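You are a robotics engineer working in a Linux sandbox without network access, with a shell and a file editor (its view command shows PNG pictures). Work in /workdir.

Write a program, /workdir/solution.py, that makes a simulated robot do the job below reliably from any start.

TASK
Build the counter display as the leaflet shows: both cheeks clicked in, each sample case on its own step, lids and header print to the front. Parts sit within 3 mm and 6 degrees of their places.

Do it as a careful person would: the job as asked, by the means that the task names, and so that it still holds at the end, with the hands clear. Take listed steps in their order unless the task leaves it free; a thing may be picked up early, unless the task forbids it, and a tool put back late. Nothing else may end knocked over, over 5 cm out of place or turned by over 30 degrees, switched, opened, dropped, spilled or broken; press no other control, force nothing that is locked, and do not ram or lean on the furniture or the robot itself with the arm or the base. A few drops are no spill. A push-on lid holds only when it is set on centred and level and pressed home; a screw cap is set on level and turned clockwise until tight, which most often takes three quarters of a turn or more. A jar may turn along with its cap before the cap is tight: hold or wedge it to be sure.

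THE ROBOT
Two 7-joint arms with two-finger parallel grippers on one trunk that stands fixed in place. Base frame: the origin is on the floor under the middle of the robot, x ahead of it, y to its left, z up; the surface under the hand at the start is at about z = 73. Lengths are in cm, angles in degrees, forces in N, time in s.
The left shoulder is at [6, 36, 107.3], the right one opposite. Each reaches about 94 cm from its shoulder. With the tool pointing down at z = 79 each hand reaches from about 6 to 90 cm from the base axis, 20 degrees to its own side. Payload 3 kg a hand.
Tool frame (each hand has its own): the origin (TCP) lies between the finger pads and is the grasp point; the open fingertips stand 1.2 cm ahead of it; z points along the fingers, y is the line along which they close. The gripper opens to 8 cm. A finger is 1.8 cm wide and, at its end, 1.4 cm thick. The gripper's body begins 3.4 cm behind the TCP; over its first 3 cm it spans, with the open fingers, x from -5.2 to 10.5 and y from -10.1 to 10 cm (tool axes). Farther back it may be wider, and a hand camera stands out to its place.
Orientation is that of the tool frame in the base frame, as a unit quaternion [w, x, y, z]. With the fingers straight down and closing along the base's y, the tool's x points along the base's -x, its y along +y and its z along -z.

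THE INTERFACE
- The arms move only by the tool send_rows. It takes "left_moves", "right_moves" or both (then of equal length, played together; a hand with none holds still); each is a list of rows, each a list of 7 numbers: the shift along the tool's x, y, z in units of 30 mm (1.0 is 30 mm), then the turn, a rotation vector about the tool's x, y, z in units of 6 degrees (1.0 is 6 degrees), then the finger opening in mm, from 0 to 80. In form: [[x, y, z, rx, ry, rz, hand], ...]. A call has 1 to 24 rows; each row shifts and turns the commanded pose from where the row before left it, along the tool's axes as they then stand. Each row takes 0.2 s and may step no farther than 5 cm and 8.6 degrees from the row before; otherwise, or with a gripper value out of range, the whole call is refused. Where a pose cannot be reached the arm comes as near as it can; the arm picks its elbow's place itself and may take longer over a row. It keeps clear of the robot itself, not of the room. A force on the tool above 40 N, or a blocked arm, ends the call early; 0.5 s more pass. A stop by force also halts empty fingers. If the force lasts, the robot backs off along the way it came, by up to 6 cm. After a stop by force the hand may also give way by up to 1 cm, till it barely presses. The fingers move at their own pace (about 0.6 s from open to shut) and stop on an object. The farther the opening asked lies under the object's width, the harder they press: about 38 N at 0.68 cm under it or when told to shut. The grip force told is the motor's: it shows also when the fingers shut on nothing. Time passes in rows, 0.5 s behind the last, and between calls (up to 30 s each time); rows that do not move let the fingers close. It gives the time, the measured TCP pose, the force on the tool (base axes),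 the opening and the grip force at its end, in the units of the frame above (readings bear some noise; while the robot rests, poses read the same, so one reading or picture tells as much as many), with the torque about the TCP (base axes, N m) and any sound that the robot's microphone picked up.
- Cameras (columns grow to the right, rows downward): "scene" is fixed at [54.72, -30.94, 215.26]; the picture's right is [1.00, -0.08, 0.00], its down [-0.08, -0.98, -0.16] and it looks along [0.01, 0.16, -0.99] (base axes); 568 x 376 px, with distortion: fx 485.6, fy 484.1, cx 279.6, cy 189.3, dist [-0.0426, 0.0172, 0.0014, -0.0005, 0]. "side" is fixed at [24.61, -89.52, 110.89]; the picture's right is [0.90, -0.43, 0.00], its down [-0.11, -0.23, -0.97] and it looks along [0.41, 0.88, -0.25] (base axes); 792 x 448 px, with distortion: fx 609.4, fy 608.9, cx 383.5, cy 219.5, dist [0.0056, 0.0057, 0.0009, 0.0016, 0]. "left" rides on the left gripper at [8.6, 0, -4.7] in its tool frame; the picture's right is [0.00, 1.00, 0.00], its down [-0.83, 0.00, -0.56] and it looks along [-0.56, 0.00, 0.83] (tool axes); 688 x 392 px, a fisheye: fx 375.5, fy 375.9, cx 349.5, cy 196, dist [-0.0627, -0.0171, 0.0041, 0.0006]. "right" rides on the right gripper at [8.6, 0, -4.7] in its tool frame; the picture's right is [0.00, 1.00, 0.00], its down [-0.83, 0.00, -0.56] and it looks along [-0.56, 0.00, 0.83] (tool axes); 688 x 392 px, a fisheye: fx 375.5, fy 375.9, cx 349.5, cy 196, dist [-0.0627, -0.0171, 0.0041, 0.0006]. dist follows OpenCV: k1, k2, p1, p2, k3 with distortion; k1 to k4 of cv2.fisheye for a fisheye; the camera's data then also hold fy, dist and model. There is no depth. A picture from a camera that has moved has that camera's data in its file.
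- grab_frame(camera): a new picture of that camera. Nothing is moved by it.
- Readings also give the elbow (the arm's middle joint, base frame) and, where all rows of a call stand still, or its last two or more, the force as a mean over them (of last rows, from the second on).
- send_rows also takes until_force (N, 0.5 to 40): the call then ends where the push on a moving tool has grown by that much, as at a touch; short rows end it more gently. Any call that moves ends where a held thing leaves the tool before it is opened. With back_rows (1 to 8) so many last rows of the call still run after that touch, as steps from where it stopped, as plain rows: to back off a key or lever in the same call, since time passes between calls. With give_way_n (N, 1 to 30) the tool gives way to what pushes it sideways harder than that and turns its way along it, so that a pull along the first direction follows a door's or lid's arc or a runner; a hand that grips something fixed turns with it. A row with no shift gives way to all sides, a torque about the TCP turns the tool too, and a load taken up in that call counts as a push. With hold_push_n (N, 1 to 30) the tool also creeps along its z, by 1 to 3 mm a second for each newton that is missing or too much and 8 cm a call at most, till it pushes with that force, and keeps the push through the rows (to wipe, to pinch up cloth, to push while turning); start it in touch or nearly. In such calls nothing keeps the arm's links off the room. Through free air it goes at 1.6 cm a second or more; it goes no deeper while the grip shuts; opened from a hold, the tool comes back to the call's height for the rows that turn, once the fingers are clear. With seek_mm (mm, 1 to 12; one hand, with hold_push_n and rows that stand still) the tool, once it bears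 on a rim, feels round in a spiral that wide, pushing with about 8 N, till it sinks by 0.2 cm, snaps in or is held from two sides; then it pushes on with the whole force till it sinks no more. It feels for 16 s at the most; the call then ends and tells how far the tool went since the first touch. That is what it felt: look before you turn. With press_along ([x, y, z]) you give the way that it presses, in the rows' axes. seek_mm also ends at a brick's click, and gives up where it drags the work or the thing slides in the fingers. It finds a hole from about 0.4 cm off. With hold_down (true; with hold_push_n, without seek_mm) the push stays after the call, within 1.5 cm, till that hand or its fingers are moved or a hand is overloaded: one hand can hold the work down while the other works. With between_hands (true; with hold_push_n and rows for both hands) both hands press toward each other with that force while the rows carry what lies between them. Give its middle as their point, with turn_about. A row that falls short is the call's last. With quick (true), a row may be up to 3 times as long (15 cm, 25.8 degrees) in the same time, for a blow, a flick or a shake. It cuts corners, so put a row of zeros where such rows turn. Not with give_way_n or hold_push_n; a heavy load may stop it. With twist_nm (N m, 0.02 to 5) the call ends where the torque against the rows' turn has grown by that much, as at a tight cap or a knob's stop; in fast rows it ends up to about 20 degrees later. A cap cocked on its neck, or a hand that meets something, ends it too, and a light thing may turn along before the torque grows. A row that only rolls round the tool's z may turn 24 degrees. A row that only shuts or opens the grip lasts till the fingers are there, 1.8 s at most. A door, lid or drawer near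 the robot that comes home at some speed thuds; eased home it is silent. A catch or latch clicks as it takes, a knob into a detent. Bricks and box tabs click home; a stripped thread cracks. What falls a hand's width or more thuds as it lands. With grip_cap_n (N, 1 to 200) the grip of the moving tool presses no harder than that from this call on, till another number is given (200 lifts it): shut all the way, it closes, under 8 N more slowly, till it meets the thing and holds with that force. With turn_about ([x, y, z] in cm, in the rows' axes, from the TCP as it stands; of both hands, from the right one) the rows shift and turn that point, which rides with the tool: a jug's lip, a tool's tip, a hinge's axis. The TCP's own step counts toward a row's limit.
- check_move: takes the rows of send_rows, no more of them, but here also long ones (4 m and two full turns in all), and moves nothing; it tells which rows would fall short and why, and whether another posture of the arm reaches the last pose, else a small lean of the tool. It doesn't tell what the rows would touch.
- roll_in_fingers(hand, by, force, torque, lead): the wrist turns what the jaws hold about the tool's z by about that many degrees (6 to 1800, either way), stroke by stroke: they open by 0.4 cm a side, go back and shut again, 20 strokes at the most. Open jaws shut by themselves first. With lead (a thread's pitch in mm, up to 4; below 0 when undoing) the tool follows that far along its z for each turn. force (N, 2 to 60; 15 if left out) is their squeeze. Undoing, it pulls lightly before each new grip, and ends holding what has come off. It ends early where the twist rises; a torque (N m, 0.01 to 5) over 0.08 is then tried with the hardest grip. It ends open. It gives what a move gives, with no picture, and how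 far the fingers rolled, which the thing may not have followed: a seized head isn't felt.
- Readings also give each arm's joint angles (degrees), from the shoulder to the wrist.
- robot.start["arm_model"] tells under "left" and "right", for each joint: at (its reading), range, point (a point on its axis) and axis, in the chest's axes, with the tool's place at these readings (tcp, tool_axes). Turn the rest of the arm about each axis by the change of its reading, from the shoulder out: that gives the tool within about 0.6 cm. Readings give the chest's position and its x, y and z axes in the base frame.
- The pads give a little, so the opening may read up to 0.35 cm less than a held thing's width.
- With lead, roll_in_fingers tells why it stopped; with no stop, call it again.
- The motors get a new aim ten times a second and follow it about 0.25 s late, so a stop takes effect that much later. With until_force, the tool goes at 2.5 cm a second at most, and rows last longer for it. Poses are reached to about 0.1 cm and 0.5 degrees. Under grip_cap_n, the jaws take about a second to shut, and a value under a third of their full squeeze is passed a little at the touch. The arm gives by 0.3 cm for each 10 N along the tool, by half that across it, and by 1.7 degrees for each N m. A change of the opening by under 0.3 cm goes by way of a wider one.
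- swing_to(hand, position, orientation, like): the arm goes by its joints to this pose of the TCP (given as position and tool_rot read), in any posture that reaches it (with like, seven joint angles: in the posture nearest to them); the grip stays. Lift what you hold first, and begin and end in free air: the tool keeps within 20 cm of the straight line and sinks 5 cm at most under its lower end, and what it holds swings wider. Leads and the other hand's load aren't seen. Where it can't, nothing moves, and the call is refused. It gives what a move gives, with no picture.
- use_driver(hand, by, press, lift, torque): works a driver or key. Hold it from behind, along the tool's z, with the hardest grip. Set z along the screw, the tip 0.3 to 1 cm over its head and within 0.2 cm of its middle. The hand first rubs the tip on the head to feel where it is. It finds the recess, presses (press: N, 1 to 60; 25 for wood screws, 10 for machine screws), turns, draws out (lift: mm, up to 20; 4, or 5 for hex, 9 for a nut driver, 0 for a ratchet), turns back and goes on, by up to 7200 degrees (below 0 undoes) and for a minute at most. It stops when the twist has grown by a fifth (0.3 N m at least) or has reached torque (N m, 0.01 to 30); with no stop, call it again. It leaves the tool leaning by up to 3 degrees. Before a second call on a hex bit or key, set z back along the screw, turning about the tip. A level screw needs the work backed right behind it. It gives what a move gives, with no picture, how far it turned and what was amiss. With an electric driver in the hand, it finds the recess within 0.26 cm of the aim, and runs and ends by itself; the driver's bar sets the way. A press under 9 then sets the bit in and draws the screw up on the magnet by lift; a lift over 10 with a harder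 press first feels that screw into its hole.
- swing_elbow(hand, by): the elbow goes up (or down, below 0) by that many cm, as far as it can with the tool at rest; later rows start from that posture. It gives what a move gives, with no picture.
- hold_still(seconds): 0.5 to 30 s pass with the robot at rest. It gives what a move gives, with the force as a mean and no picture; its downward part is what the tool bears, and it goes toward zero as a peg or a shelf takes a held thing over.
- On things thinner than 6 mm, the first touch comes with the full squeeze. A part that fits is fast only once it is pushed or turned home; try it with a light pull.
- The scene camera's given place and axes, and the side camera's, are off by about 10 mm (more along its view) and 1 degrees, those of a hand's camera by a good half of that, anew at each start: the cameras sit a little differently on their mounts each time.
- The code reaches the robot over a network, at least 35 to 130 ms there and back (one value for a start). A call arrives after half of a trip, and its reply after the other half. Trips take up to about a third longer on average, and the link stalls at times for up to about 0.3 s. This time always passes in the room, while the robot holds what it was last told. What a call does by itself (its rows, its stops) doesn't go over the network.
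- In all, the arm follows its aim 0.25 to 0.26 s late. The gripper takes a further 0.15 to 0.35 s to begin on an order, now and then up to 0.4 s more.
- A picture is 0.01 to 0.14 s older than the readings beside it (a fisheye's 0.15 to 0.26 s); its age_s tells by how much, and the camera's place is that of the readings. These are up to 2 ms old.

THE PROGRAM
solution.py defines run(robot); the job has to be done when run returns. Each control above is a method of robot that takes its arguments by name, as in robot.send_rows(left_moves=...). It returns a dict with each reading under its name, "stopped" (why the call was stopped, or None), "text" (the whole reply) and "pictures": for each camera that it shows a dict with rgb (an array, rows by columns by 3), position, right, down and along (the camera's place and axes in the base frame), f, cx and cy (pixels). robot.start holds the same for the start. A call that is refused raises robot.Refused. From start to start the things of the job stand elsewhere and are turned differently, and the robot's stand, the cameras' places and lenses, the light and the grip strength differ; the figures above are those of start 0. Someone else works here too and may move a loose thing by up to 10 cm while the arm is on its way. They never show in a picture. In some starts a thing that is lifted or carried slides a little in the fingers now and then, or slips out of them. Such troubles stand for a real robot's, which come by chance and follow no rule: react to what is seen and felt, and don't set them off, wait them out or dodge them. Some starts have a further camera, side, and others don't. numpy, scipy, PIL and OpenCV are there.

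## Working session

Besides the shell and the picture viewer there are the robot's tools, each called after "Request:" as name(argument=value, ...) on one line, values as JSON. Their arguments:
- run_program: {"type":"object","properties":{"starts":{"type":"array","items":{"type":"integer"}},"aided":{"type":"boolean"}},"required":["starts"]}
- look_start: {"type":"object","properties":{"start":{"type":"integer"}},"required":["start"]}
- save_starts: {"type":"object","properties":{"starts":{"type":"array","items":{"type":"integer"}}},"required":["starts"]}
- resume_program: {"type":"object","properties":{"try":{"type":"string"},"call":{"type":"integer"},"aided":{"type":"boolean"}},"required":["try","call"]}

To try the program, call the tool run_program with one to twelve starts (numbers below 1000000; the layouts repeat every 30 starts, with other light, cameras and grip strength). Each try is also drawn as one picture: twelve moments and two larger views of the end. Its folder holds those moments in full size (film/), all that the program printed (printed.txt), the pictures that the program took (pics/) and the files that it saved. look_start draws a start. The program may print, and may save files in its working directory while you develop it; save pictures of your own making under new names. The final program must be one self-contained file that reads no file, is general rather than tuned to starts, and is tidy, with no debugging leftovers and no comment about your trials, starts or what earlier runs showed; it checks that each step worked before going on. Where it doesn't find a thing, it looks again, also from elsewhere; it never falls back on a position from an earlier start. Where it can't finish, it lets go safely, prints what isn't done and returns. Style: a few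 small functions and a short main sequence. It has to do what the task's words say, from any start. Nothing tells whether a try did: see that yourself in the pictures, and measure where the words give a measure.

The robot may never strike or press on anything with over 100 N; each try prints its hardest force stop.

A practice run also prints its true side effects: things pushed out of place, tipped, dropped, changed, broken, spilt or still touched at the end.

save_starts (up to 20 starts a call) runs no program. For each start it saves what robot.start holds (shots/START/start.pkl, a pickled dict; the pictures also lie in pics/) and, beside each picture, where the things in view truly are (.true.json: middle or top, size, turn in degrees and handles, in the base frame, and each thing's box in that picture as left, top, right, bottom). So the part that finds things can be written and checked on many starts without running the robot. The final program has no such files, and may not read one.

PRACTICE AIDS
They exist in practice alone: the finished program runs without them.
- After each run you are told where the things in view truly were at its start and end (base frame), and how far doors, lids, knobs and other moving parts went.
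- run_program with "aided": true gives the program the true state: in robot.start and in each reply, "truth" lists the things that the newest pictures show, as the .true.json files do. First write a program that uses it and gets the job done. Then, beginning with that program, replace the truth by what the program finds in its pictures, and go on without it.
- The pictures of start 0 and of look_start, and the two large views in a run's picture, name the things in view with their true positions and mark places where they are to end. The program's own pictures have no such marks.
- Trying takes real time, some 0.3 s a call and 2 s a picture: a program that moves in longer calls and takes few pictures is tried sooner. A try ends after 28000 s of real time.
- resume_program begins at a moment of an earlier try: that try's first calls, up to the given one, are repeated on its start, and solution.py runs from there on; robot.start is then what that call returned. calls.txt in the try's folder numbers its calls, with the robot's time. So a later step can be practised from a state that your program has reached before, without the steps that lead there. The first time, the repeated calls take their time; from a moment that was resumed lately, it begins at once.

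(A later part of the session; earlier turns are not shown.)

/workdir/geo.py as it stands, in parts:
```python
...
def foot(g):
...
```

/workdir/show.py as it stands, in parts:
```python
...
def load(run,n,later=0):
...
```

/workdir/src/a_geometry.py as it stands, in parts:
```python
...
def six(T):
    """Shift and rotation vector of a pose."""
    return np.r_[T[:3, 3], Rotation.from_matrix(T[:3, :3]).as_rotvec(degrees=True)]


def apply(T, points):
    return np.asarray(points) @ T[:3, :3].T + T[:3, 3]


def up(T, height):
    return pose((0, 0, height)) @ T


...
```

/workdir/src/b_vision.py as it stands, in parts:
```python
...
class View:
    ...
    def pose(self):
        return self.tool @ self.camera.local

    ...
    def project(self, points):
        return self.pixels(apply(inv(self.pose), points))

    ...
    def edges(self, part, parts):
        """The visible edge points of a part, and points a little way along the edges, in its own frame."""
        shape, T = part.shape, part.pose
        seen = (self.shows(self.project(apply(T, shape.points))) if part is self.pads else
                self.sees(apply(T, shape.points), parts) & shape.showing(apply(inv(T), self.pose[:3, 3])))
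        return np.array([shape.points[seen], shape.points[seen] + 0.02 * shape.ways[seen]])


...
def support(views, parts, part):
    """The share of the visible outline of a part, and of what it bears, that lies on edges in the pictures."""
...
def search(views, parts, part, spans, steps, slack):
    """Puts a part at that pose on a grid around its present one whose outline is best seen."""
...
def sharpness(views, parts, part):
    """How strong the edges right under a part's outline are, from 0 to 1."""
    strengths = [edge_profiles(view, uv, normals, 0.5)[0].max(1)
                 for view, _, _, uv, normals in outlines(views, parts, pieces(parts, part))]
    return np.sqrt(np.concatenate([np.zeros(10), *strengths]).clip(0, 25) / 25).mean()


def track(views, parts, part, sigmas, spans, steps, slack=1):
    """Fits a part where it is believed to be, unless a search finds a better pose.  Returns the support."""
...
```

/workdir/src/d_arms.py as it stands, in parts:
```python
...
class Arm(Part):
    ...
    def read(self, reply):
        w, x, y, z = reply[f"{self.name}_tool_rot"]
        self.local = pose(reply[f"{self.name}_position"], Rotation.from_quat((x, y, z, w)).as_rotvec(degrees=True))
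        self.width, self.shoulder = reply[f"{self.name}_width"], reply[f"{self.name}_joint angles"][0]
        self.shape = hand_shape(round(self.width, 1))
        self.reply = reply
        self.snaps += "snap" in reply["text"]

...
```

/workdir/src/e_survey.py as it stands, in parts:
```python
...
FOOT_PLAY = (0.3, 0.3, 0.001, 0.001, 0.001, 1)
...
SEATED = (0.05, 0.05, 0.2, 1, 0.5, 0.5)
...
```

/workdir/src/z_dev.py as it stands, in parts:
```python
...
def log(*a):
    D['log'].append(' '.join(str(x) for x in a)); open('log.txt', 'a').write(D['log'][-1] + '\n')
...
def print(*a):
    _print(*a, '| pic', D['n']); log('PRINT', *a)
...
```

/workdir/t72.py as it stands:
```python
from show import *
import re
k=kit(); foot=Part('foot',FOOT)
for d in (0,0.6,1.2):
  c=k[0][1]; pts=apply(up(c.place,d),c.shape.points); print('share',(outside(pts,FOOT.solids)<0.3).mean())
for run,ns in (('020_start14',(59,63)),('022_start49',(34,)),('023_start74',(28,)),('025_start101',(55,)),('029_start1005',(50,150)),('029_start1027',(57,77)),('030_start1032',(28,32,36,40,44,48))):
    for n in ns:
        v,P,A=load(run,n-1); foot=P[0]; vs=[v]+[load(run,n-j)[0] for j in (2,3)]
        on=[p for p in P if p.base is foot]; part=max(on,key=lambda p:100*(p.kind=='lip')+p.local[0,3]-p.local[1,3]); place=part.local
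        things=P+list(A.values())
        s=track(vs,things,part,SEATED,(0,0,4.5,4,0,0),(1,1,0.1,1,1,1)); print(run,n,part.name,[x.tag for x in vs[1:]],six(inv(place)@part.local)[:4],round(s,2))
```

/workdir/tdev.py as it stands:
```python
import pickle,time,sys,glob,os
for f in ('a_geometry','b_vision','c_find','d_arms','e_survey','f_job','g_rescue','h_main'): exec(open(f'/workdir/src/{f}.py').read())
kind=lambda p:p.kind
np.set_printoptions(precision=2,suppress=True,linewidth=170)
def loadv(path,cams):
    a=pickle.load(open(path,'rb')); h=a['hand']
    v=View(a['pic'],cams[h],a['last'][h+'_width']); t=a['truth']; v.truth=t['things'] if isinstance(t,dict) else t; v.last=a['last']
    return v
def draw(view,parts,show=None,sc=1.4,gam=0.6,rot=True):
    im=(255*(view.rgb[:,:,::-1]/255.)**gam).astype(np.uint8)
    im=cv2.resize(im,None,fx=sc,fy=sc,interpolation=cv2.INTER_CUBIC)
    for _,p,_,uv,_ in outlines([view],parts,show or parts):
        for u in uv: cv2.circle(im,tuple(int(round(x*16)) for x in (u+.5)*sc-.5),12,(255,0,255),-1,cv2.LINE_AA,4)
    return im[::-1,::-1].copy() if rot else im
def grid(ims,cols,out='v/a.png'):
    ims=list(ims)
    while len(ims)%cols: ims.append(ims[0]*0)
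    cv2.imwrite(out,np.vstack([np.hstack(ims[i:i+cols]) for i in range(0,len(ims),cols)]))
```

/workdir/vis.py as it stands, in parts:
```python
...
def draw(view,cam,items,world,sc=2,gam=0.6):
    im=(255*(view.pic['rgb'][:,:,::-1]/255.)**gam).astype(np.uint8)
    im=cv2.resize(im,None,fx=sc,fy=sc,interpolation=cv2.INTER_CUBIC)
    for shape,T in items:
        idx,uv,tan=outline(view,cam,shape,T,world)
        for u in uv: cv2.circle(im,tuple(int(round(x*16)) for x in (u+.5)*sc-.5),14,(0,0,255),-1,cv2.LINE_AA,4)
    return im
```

```bash
cd /workdir && for r in 030_start1048 030_start1036 026_start124; do grep -B8 "TRACK inspect .* cheek " runs/$r/log.txt | grep -E "^pic|TRACK" | cut -c1-150; echo; done; cat show.py
```

```text
pic 23 left inspect t 125.9
TRACK inspect foot moved [-0.08  0.09  0.    0.   -0.   -0.08] err None sup 0.97
TRACK inspect left cheek moved [-0.    0.13 -0.1   1.07  0.01  0.05] err None sup 0.53
pic 28 right inspect t 168.8
TRACK inspect foot moved [-0.02 -0.03  0.   -0.   -0.    0.21] err None sup 0.93
TRACK inspect right cheek moved [ 0.   -0.01  0.03  0.04  0.09 -0.09] err None sup 0.90

pic 23 left inspect t 130.6
TRACK inspect foot moved [-0.12  0.09 -0.   -0.    0.   -0.14] err None sup 0.92
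TRACK inspect left cheek moved [ 0.    0.15 -0.2   0.81  0.04 -0.06] err None sup 0.54
pic 28 right inspect t 172.4
TRACK inspect foot moved [-0.15 -0.04  0.    0.   -0.    0.1 ] err None sup 0.93
TRACK inspect right cheek moved [ 0.01 -0.02 -0.02  0.05  0.08 -0.12] err None sup 0.81

pic 23 left inspect t 138.3
TRACK inspect foot moved [-0.07  0.01 -0.   -0.    0.   -0.03] err [ 0.01 -0.09 -0.    0.07  0.  ] sup 0.96
TRACK inspect left cheek moved [-0.01 -0.01 -0.05  0.19 -0.11  0.1 ] err [ 0.04 -0.11 -0.05  0.18  0.  ] sup 0.88
pic 28 right inspect t 185.4
TRACK inspect foot moved [-0.08 -0.05  0.    0.   -0.    0.16] err [-0.03  0.01 -0.    0.29  0.  ] sup 0.96
TRACK inspect right cheek moved [-0.    0.14 -0.21  1.01 -0.05  0.08] err [-0.01  0.   -0.21  0.37  0.  ] sup 0.61

# show.py run cols scale n1 n2 ... : pictures with the outlines as the program believed them when taken
from tdev import *
def shape_of(n):
    k=n.split()[-1]
    return {'foot':FOOT,'lip':LIP,'case':CASE,'header':HEADER}.get(k) or cheek_shape(1 if 'left' in n else -1)
mnt=lambda T:MOUNT@T if norm(T[:3,3])<4 else T
def load(run,n,later=0):
    a=pickle.load(open(f'runs/{run}/p{n:03d}.pkl','rb')); ps,arms=a['state']
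    cam=Camera(); cam.local=mnt(arms[a['hand']][2])
    v=View(a['pic'],cam,arms[a['hand']][0],a['last'][a['hand']+'_width']); v.truth=a['truth']; v.last=a['last']; v.tag=a['tag']; v.n=n
    A={h:Part(h,hand_shape(round(w,1)),T) for h,(T,w,c) in arms.items()}
    for h in A: A[h].camera=cam if h==a['hand'] else None
    P=[Part(nm,shape_of(nm),T) for nm,T,b in ps]
    for p,(nm,T,b) in zip(P,ps):
        if b: p.put(T,P[0] if b=='foot' else A[b])
    return v,P,A
if __name__=='__main__':
    ims=[]
    for n in sys.argv[4:]:
        run=sys.argv[1]
        if ':' in n: run,n=n.split(':')
        plain=n.endswith('p'); v,P,A=load(run,int(n.rstrip('p')))
        im=draw(v,[] if plain else P+[x for x in A.values() if x.camera is None],sc=float(sys.argv[3]))
        cv2.putText(im,f'{run} {n} {v.tag}',(5,15),0,.5,(0,255,255)); ims.append(im)
    grid(ims,int(sys.argv[2]))
```

```bash
cd /workdir && export OMP_NUM_THREADS=1; cat tdev.py | head -30; python show.py 030_start1048 2 1.3 22 22p 030_start1036:22 030_start1036:22p
```

```text
import pickle,time,sys,glob,os
for f in ('a_geometry','b_vision','c_find','d_arms','e_survey','f_job','g_rescue','h_main'): exec(open(f'/workdir/src/{f}.py').read())
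kind=lambda p:p.kind
np.set_printoptions(precision=2,suppress=True,linewidth=170)
def loadv(path,cams):
    a=pickle.load(open(path,'rb')); h=a['hand']
    v=View(a['pic'],cams[h],a['last'][h+'_width']); t=a['truth']; v.truth=t['things'] if isinstance(t,dict) else t; v.last=a['last']
    return v
def draw(view,parts,show=None,sc=1.4,gam=0.6,rot=True):
    im=(255*(view.rgb[:,:,::-1]/255.)**gam).astype(np.uint8)
    im=cv2.resize(im,None,fx=sc,fy=sc,interpolation=cv2.INTER_CUBIC)
    for _,p,_,uv,_ in outlines([view],parts,show or parts):
        for u in uv: cv2.circle(im,tuple(int(round(x*16)) for x in (u+.5)*sc-.5),12,(255,0,255),-1,cv2.LINE_AA,4)
    return im[::-1,::-1].copy() if rot else im
def grid(ims,cols,out='v/a.png'):
    ims=list(ims)
    while len(ims)%cols: ims.append(ims[0]*0)
    cv2.imwrite(out,np.vstack([np.hstack(ims[i:i+cols]) for i in range(0,len(ims),cols)]))
```

View /workdir/v/a.png

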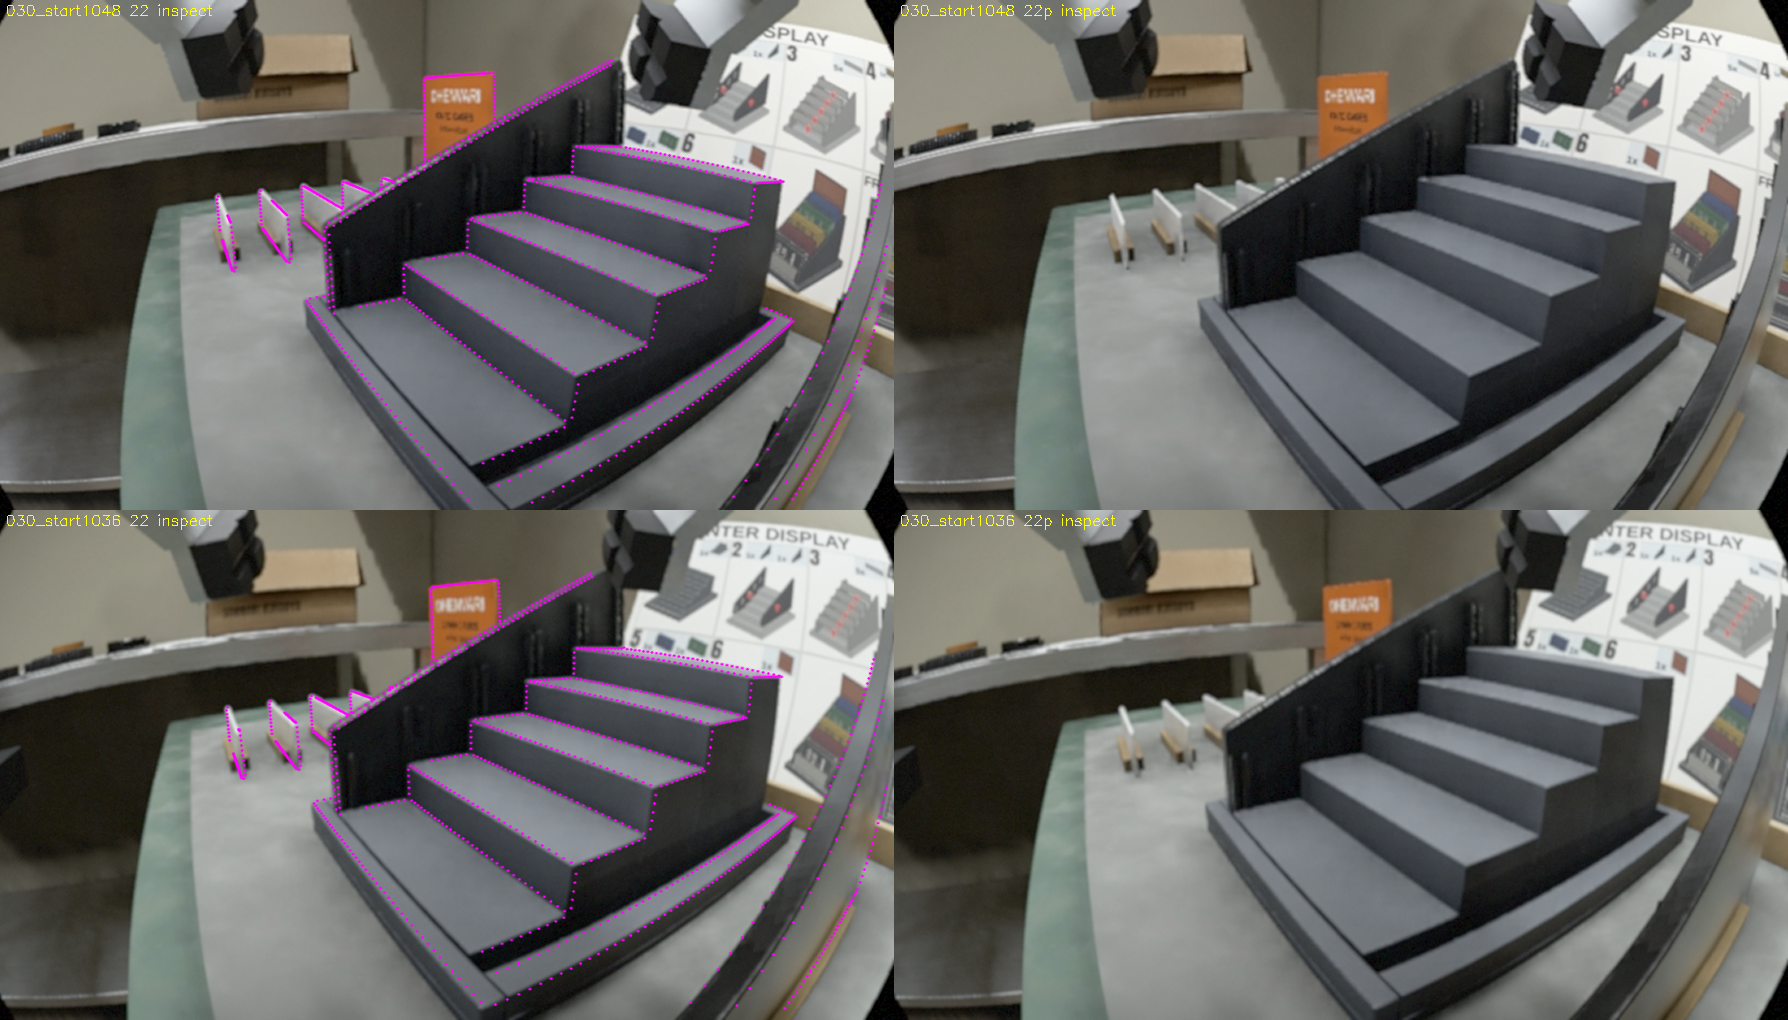

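```bash
cd /workdir && export OMP_NUM_THREADS=1; sed -i 's/round(s,2))$/round(s,2),[(round(support([x],things,part),2),x.edges(part,things).shape[1]) for x in vs])/' t72.py; python t72.py | sed -E "s/\['[^]]*\]//"; python show.py 025_start101 3 0.9 54 53 52
```

```text
share 0.42857142857142855
share 0.40773809523809523
share 0.3898809523809524
020_start14 59 white lip  [-0.   -0.   -0.74 -0.03] 0.44 [(0.63, 31), (0.17, 33), (0.0, 0)]
020_start14 63 white lip  [ 0.    0.   -0.14 -0.09] 0.26 [(0.38, 31), (0.23, 35), (0.06, 35)]
022_start49 34 right cheek  [-0.    0.01  0.02  0.32] 0.8 [(0.61, 146), (0.85, 148), (0.82, 153)]
023_start74 28 right cheek  [ 0.    0.41 -0.26  3.21] 0.59 [(0.88, 146), (0.0, 0), (0.31, 169)]
025_start101 55 white lip  [-0.01 -0.03 -0.26 -0.61] 0.49 [(0.77, 34), (0.11, 35), (0.0, 0)]
029_start1005 50 white lip  [-0.01 -0.14  2.75 -4.64] 0.9 [(0.84, 79), (0.82, 77), (0.79, 47)]
029_start1005 150 white lip  [-0.02  0.04  3.85  0.13] 0.61 [(0.59, 84), (0.57, 84), (0.0, 0)]
029_start1027 57 white lip  [-0.   -0.   -0.02 -0.12] 0.38 [(0.34, 62), (0.36, 67), (0.0, 0)]
029_start1027 77 white lip  [-0.02  0.15  3.31  5.24] 0.92 [(0.88, 80), (0.86, 83), (0.0, 0)]
030_start1032 28 right cheek  [-0.01  0.55 -1.68  4.47] 0.5 [(0.82, 109), (0.5, 140), (0.25, 172)]
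030_start1032 32 right cheek  [-0.    0.55 -1.65  4.81] 0.46 [(0.61, 140), (0.54, 140), (0.23, 171)]
030_start1032 36 right cheek  [-0.01  0.55 -1.7   4.77] 0.49 [(0.66, 140), (0.54, 140), (0.25, 172)]
030_start1032 40 right cheek  [-0.03  0.    0.07  0.25] 0.4 [(0.63, 146), (0.3, 148), (0.26, 182)]
030_start1032 44 right cheek  [-0.02  0.02  0.22 -0.12] 0.37 [(0.52, 146), (0.23, 148), (0.32, 207)]
030_start1032 48 right cheek  [ 0.01 -0.    0.96  0.26] 0.35 [(0.42, 153), (0.23, 153), (0.35, 223)]
```

View /workdir/v/a.png

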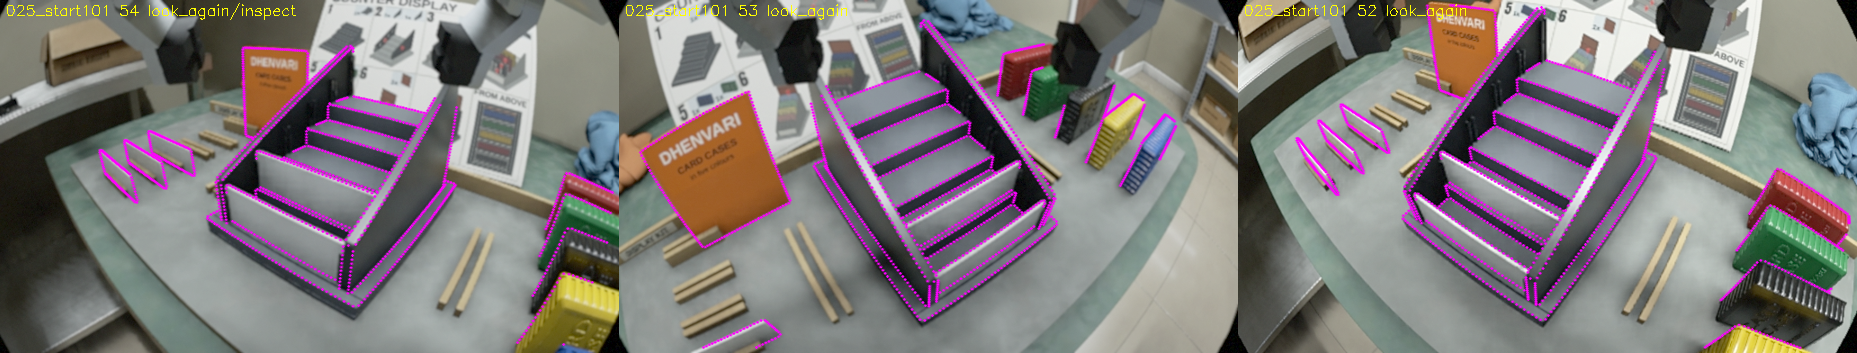

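```bash
cd /workdir && export OMP_NUM_THREADS=1; cat > t73.py <<'E'
from show import *
def views(run,ns):
    v,P,A=load(run,ns[0]); vs=[v]+[load(run,n)[0] for n in ns[1:]]
    cams={}
    for x,n in zip(vs,ns):
        h=pickle.load(open(f'runs/{run}/p{n:03d}.pkl','rb'))['hand']
        x.camera=cams.setdefault(h,x.camera); A[h].camera=x.camera
    return vs,P,A
ims=[]
for run,ns in (('020_start14',(59,63)),('022_start49',(34,)),('023_start74',(28,)),('025_start101',(55,)),('029_start1005',(50,150)),('029_start1027',(57,77)),('030_start1032',(28,32,36,40,44,48))):
    for n in ns:
        vs,P,A=views(run,[n-1,n-2,n-3]); foot=P[0]
        on=[p for p in P if p.base is foot]; part=max(on,key=lambda p:100*(p.kind=='lip')+p.local[0,3]-p.local[1,3]); place=part.local
        things=P+list(A.values())
        nominal=[round(support([x],things,part),2) for x in vs]
        s=track(vs,things,part,SEATED,(0,0,4.5,4,0,0),(1,1,0.1,1,1,1)); print(run,n,part.name,place[0,3].round(2),six(inv(place)@part.local)[:4],round(s,2),nominal,[(round(support([x],things,part),2),x.edges(part,things).shape[1]) for x in vs])
        if run=='025_start101': ims+=[draw(x,things,[part],sc=3)[450:1000,650:1400] for x in vs]
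grid(ims,3)
E
python t73.py
```

```text
020_start14 59 white lip -6.0 [-0.   -0.   -0.74 -0.03] 0.44 [0.04, 0.21, 0.0] [(0.63, 31), (0.17, 33), (0.0, 0)]
020_start14 63 white lip -6.0 [ 0.    0.   -0.14 -0.09] 0.26 [0.04, 0.15, 0.15] [(0.38, 31), (0.23, 35), (0.06, 35)]
022_start49 34 right cheek 0.0 [-0.    0.01  0.02  0.32] 0.8 [0.56, 0.85, 0.78] [(0.61, 146), (0.85, 148), (0.82, 153)]
023_start74 28 right cheek 0.0 [ 0.    0.42 -0.26  3.22] 0.51 [0.43, 0.33, 0.3] [(0.88, 146), (0.3, 146), (0.31, 168)]
025_start101 55 white lip -6.0 [-0.01 -0.03 -0.26 -0.61] 0.49 [0.48, 0.66, 0.0] [(0.77, 34), (0.11, 35), (0.0, 0)]
029_start1005 50 white lip -6.0 [-0.01 -0.14  2.75 -4.64] 0.9 [0.15, 0.11, 0.3] [(0.84, 79), (0.82, 77), (0.79, 47)]
029_start1005 150 white lip -2.0 [-0.02  0.04  3.85  0.13] 0.61 [0.34, 0.29, 0.0] [(0.59, 84), (0.57, 84), (0.0, 0)]
029_start1027 57 white lip -2.0 [-0.   -0.   -0.02 -0.12] 0.38 [0.35, 0.38, 0.0] [(0.34, 62), (0.36, 67), (0.0, 0)]
029_start1027 77 white lip -2.0 [-0.02  0.15  3.31  5.24] 0.92 [0.35, 0.3, 0.0] [(0.88, 80), (0.86, 83), (0.0, 0)]
030_start1032 28 right cheek -0.0 [-0.01  0.55 -1.68  4.47] 0.5 [0.17, 0.51, 0.19] [(0.82, 109), (0.5, 140), (0.25, 172)]
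030_start1032 32 right cheek 0.0 [-0.    0.55 -1.65  4.81] 0.46 [0.11, 0.56, 0.21] [(0.61, 140), (0.54, 140), (0.23, 171)]
030_start1032 36 right cheek 0.0 [-0.01  0.55 -1.7   4.77] 0.49 [0.11, 0.55, 0.26] [(0.66, 140), (0.54, 140), (0.25, 172)]
030_start1032 40 right cheek 0.0 [-0.03  0.    0.07  0.25] 0.4 [0.58, 0.21, 0.18] [(0.63, 146), (0.3, 148), (0.26, 182)]
030_start1032 44 right cheek 0.0 [-0.02  0.02  0.22 -0.12] 0.37 [0.03, 0.26, 0.19] [(0.52, 146), (0.23, 148), (0.32, 207)]
030_start1032 48 right cheek 0.0 [ 0.01 -0.    0.96  0.26] 0.35 [0.1, 0.23, 0.21] [(0.42, 153), (0.23, 153), (0.35, 223)]
```

View /workdir/v/a.png

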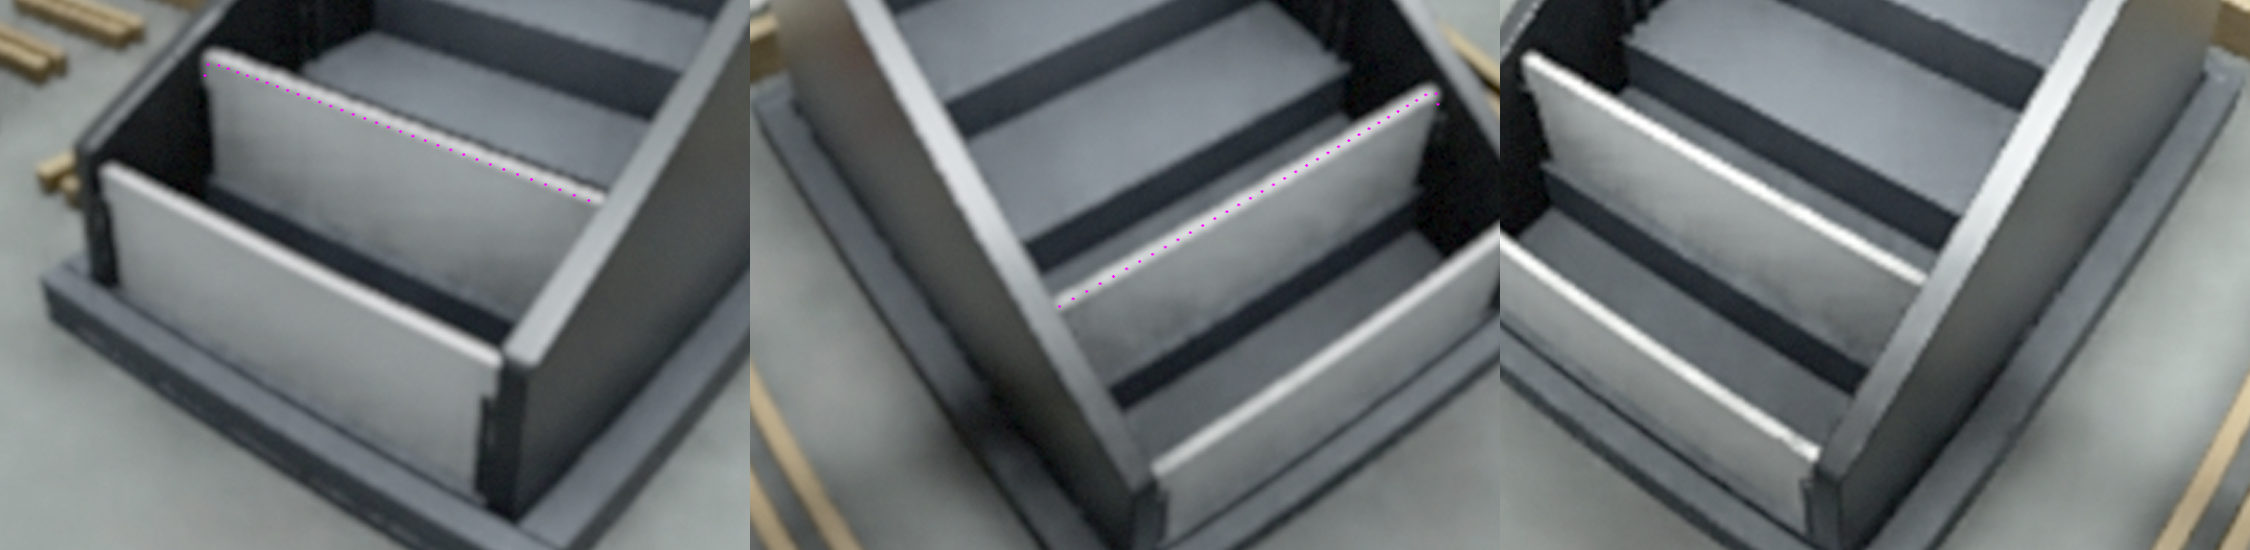

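```bash
cd /workdir && export OMP_NUM_THREADS=1; cat > t74.py <<'E'
exec(open('t73.py').read().split('ims=[]')[0])
vs,P,A=views('025_start101',[54,53,52]); foot=P[0]
on=[p for p in P if p.base is foot]; part=max(on,key=lambda p:100*(p.kind=='lip')+p.local[0,3]-p.local[1,3]); place=part.local
print([support([v],P,foot) for v in vs])
for rep in range(2):
  for z in np.arange(-.4,.41,.1):
    part.local=up(place,z); print(round(z,1),[(round(support([x],P,part),2),round(sharpness([x],P,part),2)) for x in vs])
  part.local=place
  b=foot.local
  print(track(vs[:1],P,foot,FOOT_PLAY, (1.5, 1.5, 0, 0, 0, 4), (0.15, 0.15, 1, 1, 1, 1), 3),six(inv(b)@foot.local))
for x in (0,-.06):
  part.local=place@pose((x,0,0))
  print(track(vs,P,part,SEATED,(0,0,4.5,4,0,0),(1,1,0.1,1,1,1)),six(inv(place)@part.local))
E
python t74.py | sed 's/np.float64//g'; grep -n "things()\|\.camera" src/[a-h]*.py | cut -c1-170
```

```text
[0.8947672379367492, 0.8800507415531758, 0.9470046975279367]
-0.4 [(0.07, (0.71)), (0.76, (0.77)), (0.77, (0.76))]
-0.3 [(0.77, (0.75)), (0.02, (0.78)), (0.38, (0.78))]
-0.2 [(0.75, (0.76)), (0.04, (0.77)), (0.02, (0.78))]
-0.1 [(0.05, (0.77)), (0.09, (0.78)), (0.69, (0.78))]
-0.0 [(0.48, (0.59)), (0.66, (0.6)), (0.76, (0.63))]
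0.1 [(0.67, (0.6)), (0.6, (0.6)), (0.74, (0.64))]
0.2 [(0.45, (0.6)), (0.65, (0.6)), (0.74, (0.64))]
0.3 [(0.51, (0.55)), (0.41, (0.61)), (0.29, (0.64))]
0.4 [(0.43, (0.51)), (0.2, (0.6)), (0.51, (0.61))]
0.8861033747009203 [ 0.07  0.01 -0.   -0.    0.   -0.03]
-0.4 [(0.57, (0.75)), (0.02, (0.77)), (0.16, (0.77))]
-0.3 [(0.77, (0.75)), (0.02, (0.77)), (0.02, (0.78))]
-0.2 [(0.75, (0.76)), (0.42, (0.78)), (0.76, (0.78))]
-0.1 [(0.05, (0.77)), (0.78, (0.78)), (0.78, (0.78))]
-0.0 [(0.63, (0.59)), (0.65, (0.6)), (0.77, (0.64))]
0.1 [(0.68, (0.6)), (0.64, (0.61)), (0.7, (0.64))]
0.2 [(0.55, (0.6)), (0.37, (0.61)), (0.29, (0.64))]
0.3 [(0.43, (0.52)), (0.17, (0.59)), (0.54, (0.59))]
0.4 [(0.32, (0.47)), (0.23, (0.51)), (0.63, (0.42))]
0.8787170775672969 [ 0.  0. -0. -0.  0. -0.]
0.5981308411214953 [ 0.    0.07 -0.65  1.14  0.02  0.36]
0.6029508600541211 [-0.06  0.   -0.52 -0.07 -0.02  0.04]
src/a_geometry.py:197:        self.base, self.camera, self.clicked = None, None, False
src/b_vision.py:19:        self.lens, self.camera, self.tool = picture, camera, hand
src/b_vision.py:27:        return self.tool @ self.camera.local
src/b_vision.py:51:        for T, solids in [(self.tool, self.fingers)] + [(p.pose, p.shape.solids) for p in parts if p.camera is not self.camera]:
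src/b_vision.py:112:        for _, part, points, uv, normals in outlines([view], parts, chosen + [view.pads] * (view.camera in free)):
src/b_vision.py:138:                if view.camera in free:
src/b_vision.py:139:                    J[:, columns[view.camera]] = -slopes(seen, gradient)
src/d_arms.py:10:        self.robot, self.side, self.camera = robot, side, Camera()
src/d_arms.py:102:        return View(self.robot.grab_frame(camera=self.name)["pictures"][self.name], self.camera, self.pose, self.width)
src/d_arms.py:176:        for T in self.camera_poses(arm, apply(frame, target), distance, heading(frame) + yaw, lean):
src/e_survey.py:51:    arm.camera.local, foot.local = MOUNT @ pose(x[:3], x[3:6]), foot.pose @ pose((*x[6:8], 0), (0, 0, x[8]))
src/e_survey.py:52:    fit(views, bench.parts, {arm.camera: MOUNT_PLAY, foot: FOOT_PLAY}, (5, 3, 2, 2))
src/e_survey.py:78:    free = {foot: FOOT_PLAY, **{cheek: STANDING for cheek in cheeks}, **{arm.camera: MOUNT_PLAY for arm in bench.arms.values()}}
src/e_survey.py:228:    if track(views, bench.things(), bench.foot, FOOT_PLAY, (1.5, 1.5, 0, 0, 0, 4), (0.15, 0.15, 1, 1, 1, 1), 3) < 0.55:
src/e_survey.py:239:        search(views, bench.things(), bench.foot, (12, 12, 0, 0, 0, 24), (0.8, 0.8, 1, 1, 1, 4), 5)
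src/f_job.py:110:    if track([view], bench.things(), arm.load, IN_FINGERS, (0, 1.5, 3.6, 9, 0, 0), (1, 0.1, 0.1, 1.5, 1, 1)) < 0.5:
src/f_job.py:230:        seen = track(views, bench.things(), part, ON_STEP, (0.6, 0.5, 0, 0, 0, 4), (0.1, 0.1, 1, 1, 1, 1))
src/f_job.py:235:        seen = track(views, bench.things(), part, SEATED, (0, 0, 4.5, 4, 0, 0), (1, 1, 0.1, 1, 1, 1))
src/g_rescue.py:239:            if track(views, bench.things(), part, ANYHOW, (1.5, 1.5, 0.3, 0, 12, 12), (0.15, 0.3, 0.3, 1, 3, 2), 3) < 0.5:
```

```bash
cd /workdir && grep -H "TRACK.*inspect.* \(lip\|header\) " runs/0{25,26,29,30}_*/log.txt | sed -E 's/runs.//; s/.log.txt:TRACK//; s/err .* sup//' | awk '{print $NF,$0}' | sort -n > /tmp/l.txt; wc -l /tmp/l.txt; head -24 /tmp/l.txt | cut -c1-130; python - <<'E'
import re,numpy as np
z=[];
for l in open('/tmp/l.txt'):
    m=np.array(re.search(r'moved \[(.*?)\]',l).group(1).split(),float); z.append(m[2])
print(np.histogram(z,[-5,-.6,-.5,-.4,-.3,-.2,-.1,0,.1,.2,.3,.5,5]))
E
```

```text
244 /tmp/l.txt
0.17 029_start1005 look_again/inspect white lip moved [-0.    0.03 -0.81  1.07 -0.01 -0.01]  0.17
0.39 029_start1005 inspect white lip moved [-0.01  0.07  1.86  1.62 -0.02  0.15]  0.39
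0.42 029_start1005 inspect white lip moved [-0.   -0.07 -1.55 -2.29 -0.03  0.12]  0.42
0.49 029_start1005 look_again/inspect white lip moved [ 0.   -0.    0.04  0.11  0.01 -0.03]  0.49
0.53 029_start1005 inspect white lip moved [ 0.01 -0.    0.07  0.02  0.04 -0.03]  0.53
0.59 029_start1027 look_again/inspect white lip moved [-0.   -0.14  0.76 -4.47 -0.01  0.05]  0.59
0.62 026_start120 inspect white lip moved [ 0.01 -0.    0.16 -0.12  0.01  0.  ]  0.62
0.65 025_start101 inspect white lip moved [-0.    0.13 -0.18  3.43  0.    0.12]  0.65
0.65 029_start1005 look_again/inspect white lip moved [ 0.   -0.03 -1.3  -0.6   0.03 -0.07]  0.65
0.65 029_start1005 look_again/inspect white lip moved [-0.    0.   -0.98 -0.06 -0.02  0.01]  0.65
0.65 029_start1005 look_again/inspect white lip moved [-0.   -0.   -0.94  0.07 -0.01 -0.01]  0.65
0.65 029_start1005 look_again/inspect white lip moved [-0.   -0.03 -1.03 -0.52 -0.01 -0.09]  0.65
0.66 029_start1005 inspect white lip moved [-0.    0.   -0.06  0.36 -0.06 -0.08]  0.66
0.66 029_start1013 inspect white lip moved [ 0.   -0.07 -0.06 -1.99  0.02 -0.02]  0.66
0.67 025_start115 inspect white lip moved [-0.    0.1  -0.18  2.48  0.01  0.11]  0.67
0.67 029_start1005 look_again/inspect white lip moved [-0.    0.   -0.87  0.01 -0.02 -0.  ]  0.67
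0.67 030_start1041 inspect white lip moved [ 0.    0.1  -0.17  2.41  0.01  0.1 ]  0.67
0.70 029_start1000 inspect white lip moved [ 0.    0.06 -0.16  1.79  0.02  0.01]  0.70
0.71 025_start115 inspect header moved [-0.01  0.02  0.07 -0.12 -0.07 -0.2 ]  0.71
0.71 029_start1021 inspect white lip moved [ 0.    0.1  -0.17  2.49  0.04  0.1 ]  0.71
0.72 026_start120 inspect white lip moved [-0.    0.07 -0.2   1.69 -0.01  0.06]  0.72
0.73 025_start116 inspect white lip moved [ 0.    0.07 -0.13  1.75 -0.01  0.02]  0.73
0.73 029_start1027 inspect white lip moved [-0.    0.14 -0.93  4.71 -0.02 -0.18]  0.73
0.74 025_start101 inspect white lip moved [-0.    0.    0.02 -0.3  -0.01  0.07]  0.74
(array([ 11,   0,   1,   2,   1,  16,  39, 165,   7,   0,   0,   2]), array([-5. , -0.6, -0.5, -0.4, -0.3, -0.2, -0.1,  0. ,  0.1,  0.2,  0.3,
        0.5,  5. ]))
```

```bash
cd /workdir && export OMP_NUM_THREADS=1; cat > t75.py <<'E'
exec(open('t73.py').read().split('ims=[]')[0])
import re
def cases(pat):
    for f in sorted(glob.glob(f'runs/{pat}/log.txt')):
        n=0
        for l in open(f):
            if l.startswith('pic '): n=int(l.split()[1])
            m=re.match(r'TRACK (\S*inspect) (white lip|header|\w+ cheek) moved \[(.*?)\].* sup (\S+)',l)
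            if m: yield f.split('/')[1],n,m.group(1),m.group(2),np.array(m.group(3).split(),float),float(m.group(4))
def setup(run,n,tag,name):
    vs,P,A=views(run,[n-1,n]+([n-2,n-3] if 'again' in tag else [])); foot=P[0]
    on=[p for p in P if p.base is foot and p.name==name]; part=max(on,key=lambda p:p.local[0,3])
    for p in P:
        if p.base is foot and p.kind=='lip' and abs(p.local[0,3]-round(p.local[0,3]))<1e-3: p.local=p.local@pose((-.06,0,0))
    things=P+list(A.values())
    track(vs[:2],things,foot,FOOT_PLAY, (1.5, 1.5, 0, 0, 0, 4), (0.15, 0.15, 1, 1, 1, 1), 3)
    return vs[:1]+vs[2:],P,A,part
if __name__=='__main__':
  ims=[]
  for run,n,tag,name,mv,s in [c for p in ('025*','026*','029*','030*') for c in cases(p)]:
    if s<0.715 and tag=='inspect' and 'lip' in name and '1005' not in run and os.path.exists(f'runs/{run}/p{n:03d}.pkl'):
        vs,P,A,part=setup(run,n,tag,name); v=vs[0]
        c=v.project(apply(part.pose,(0,0,2)))*3; im=draw(v,P,[part],sc=3,rot=False); im=im[int(c[1])-200:int(c[1])+200,int(c[0])-300:int(c[0])+300][::-1,::-1].copy()
        cv2.putText(im,f'{run} {n} {support(vs,P,part):.2f}',(5,15),0,.5,(0,255,255)); ims.append(im)
  grid(ims,3)
E
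python t75.py
```

```text
(no output)
```

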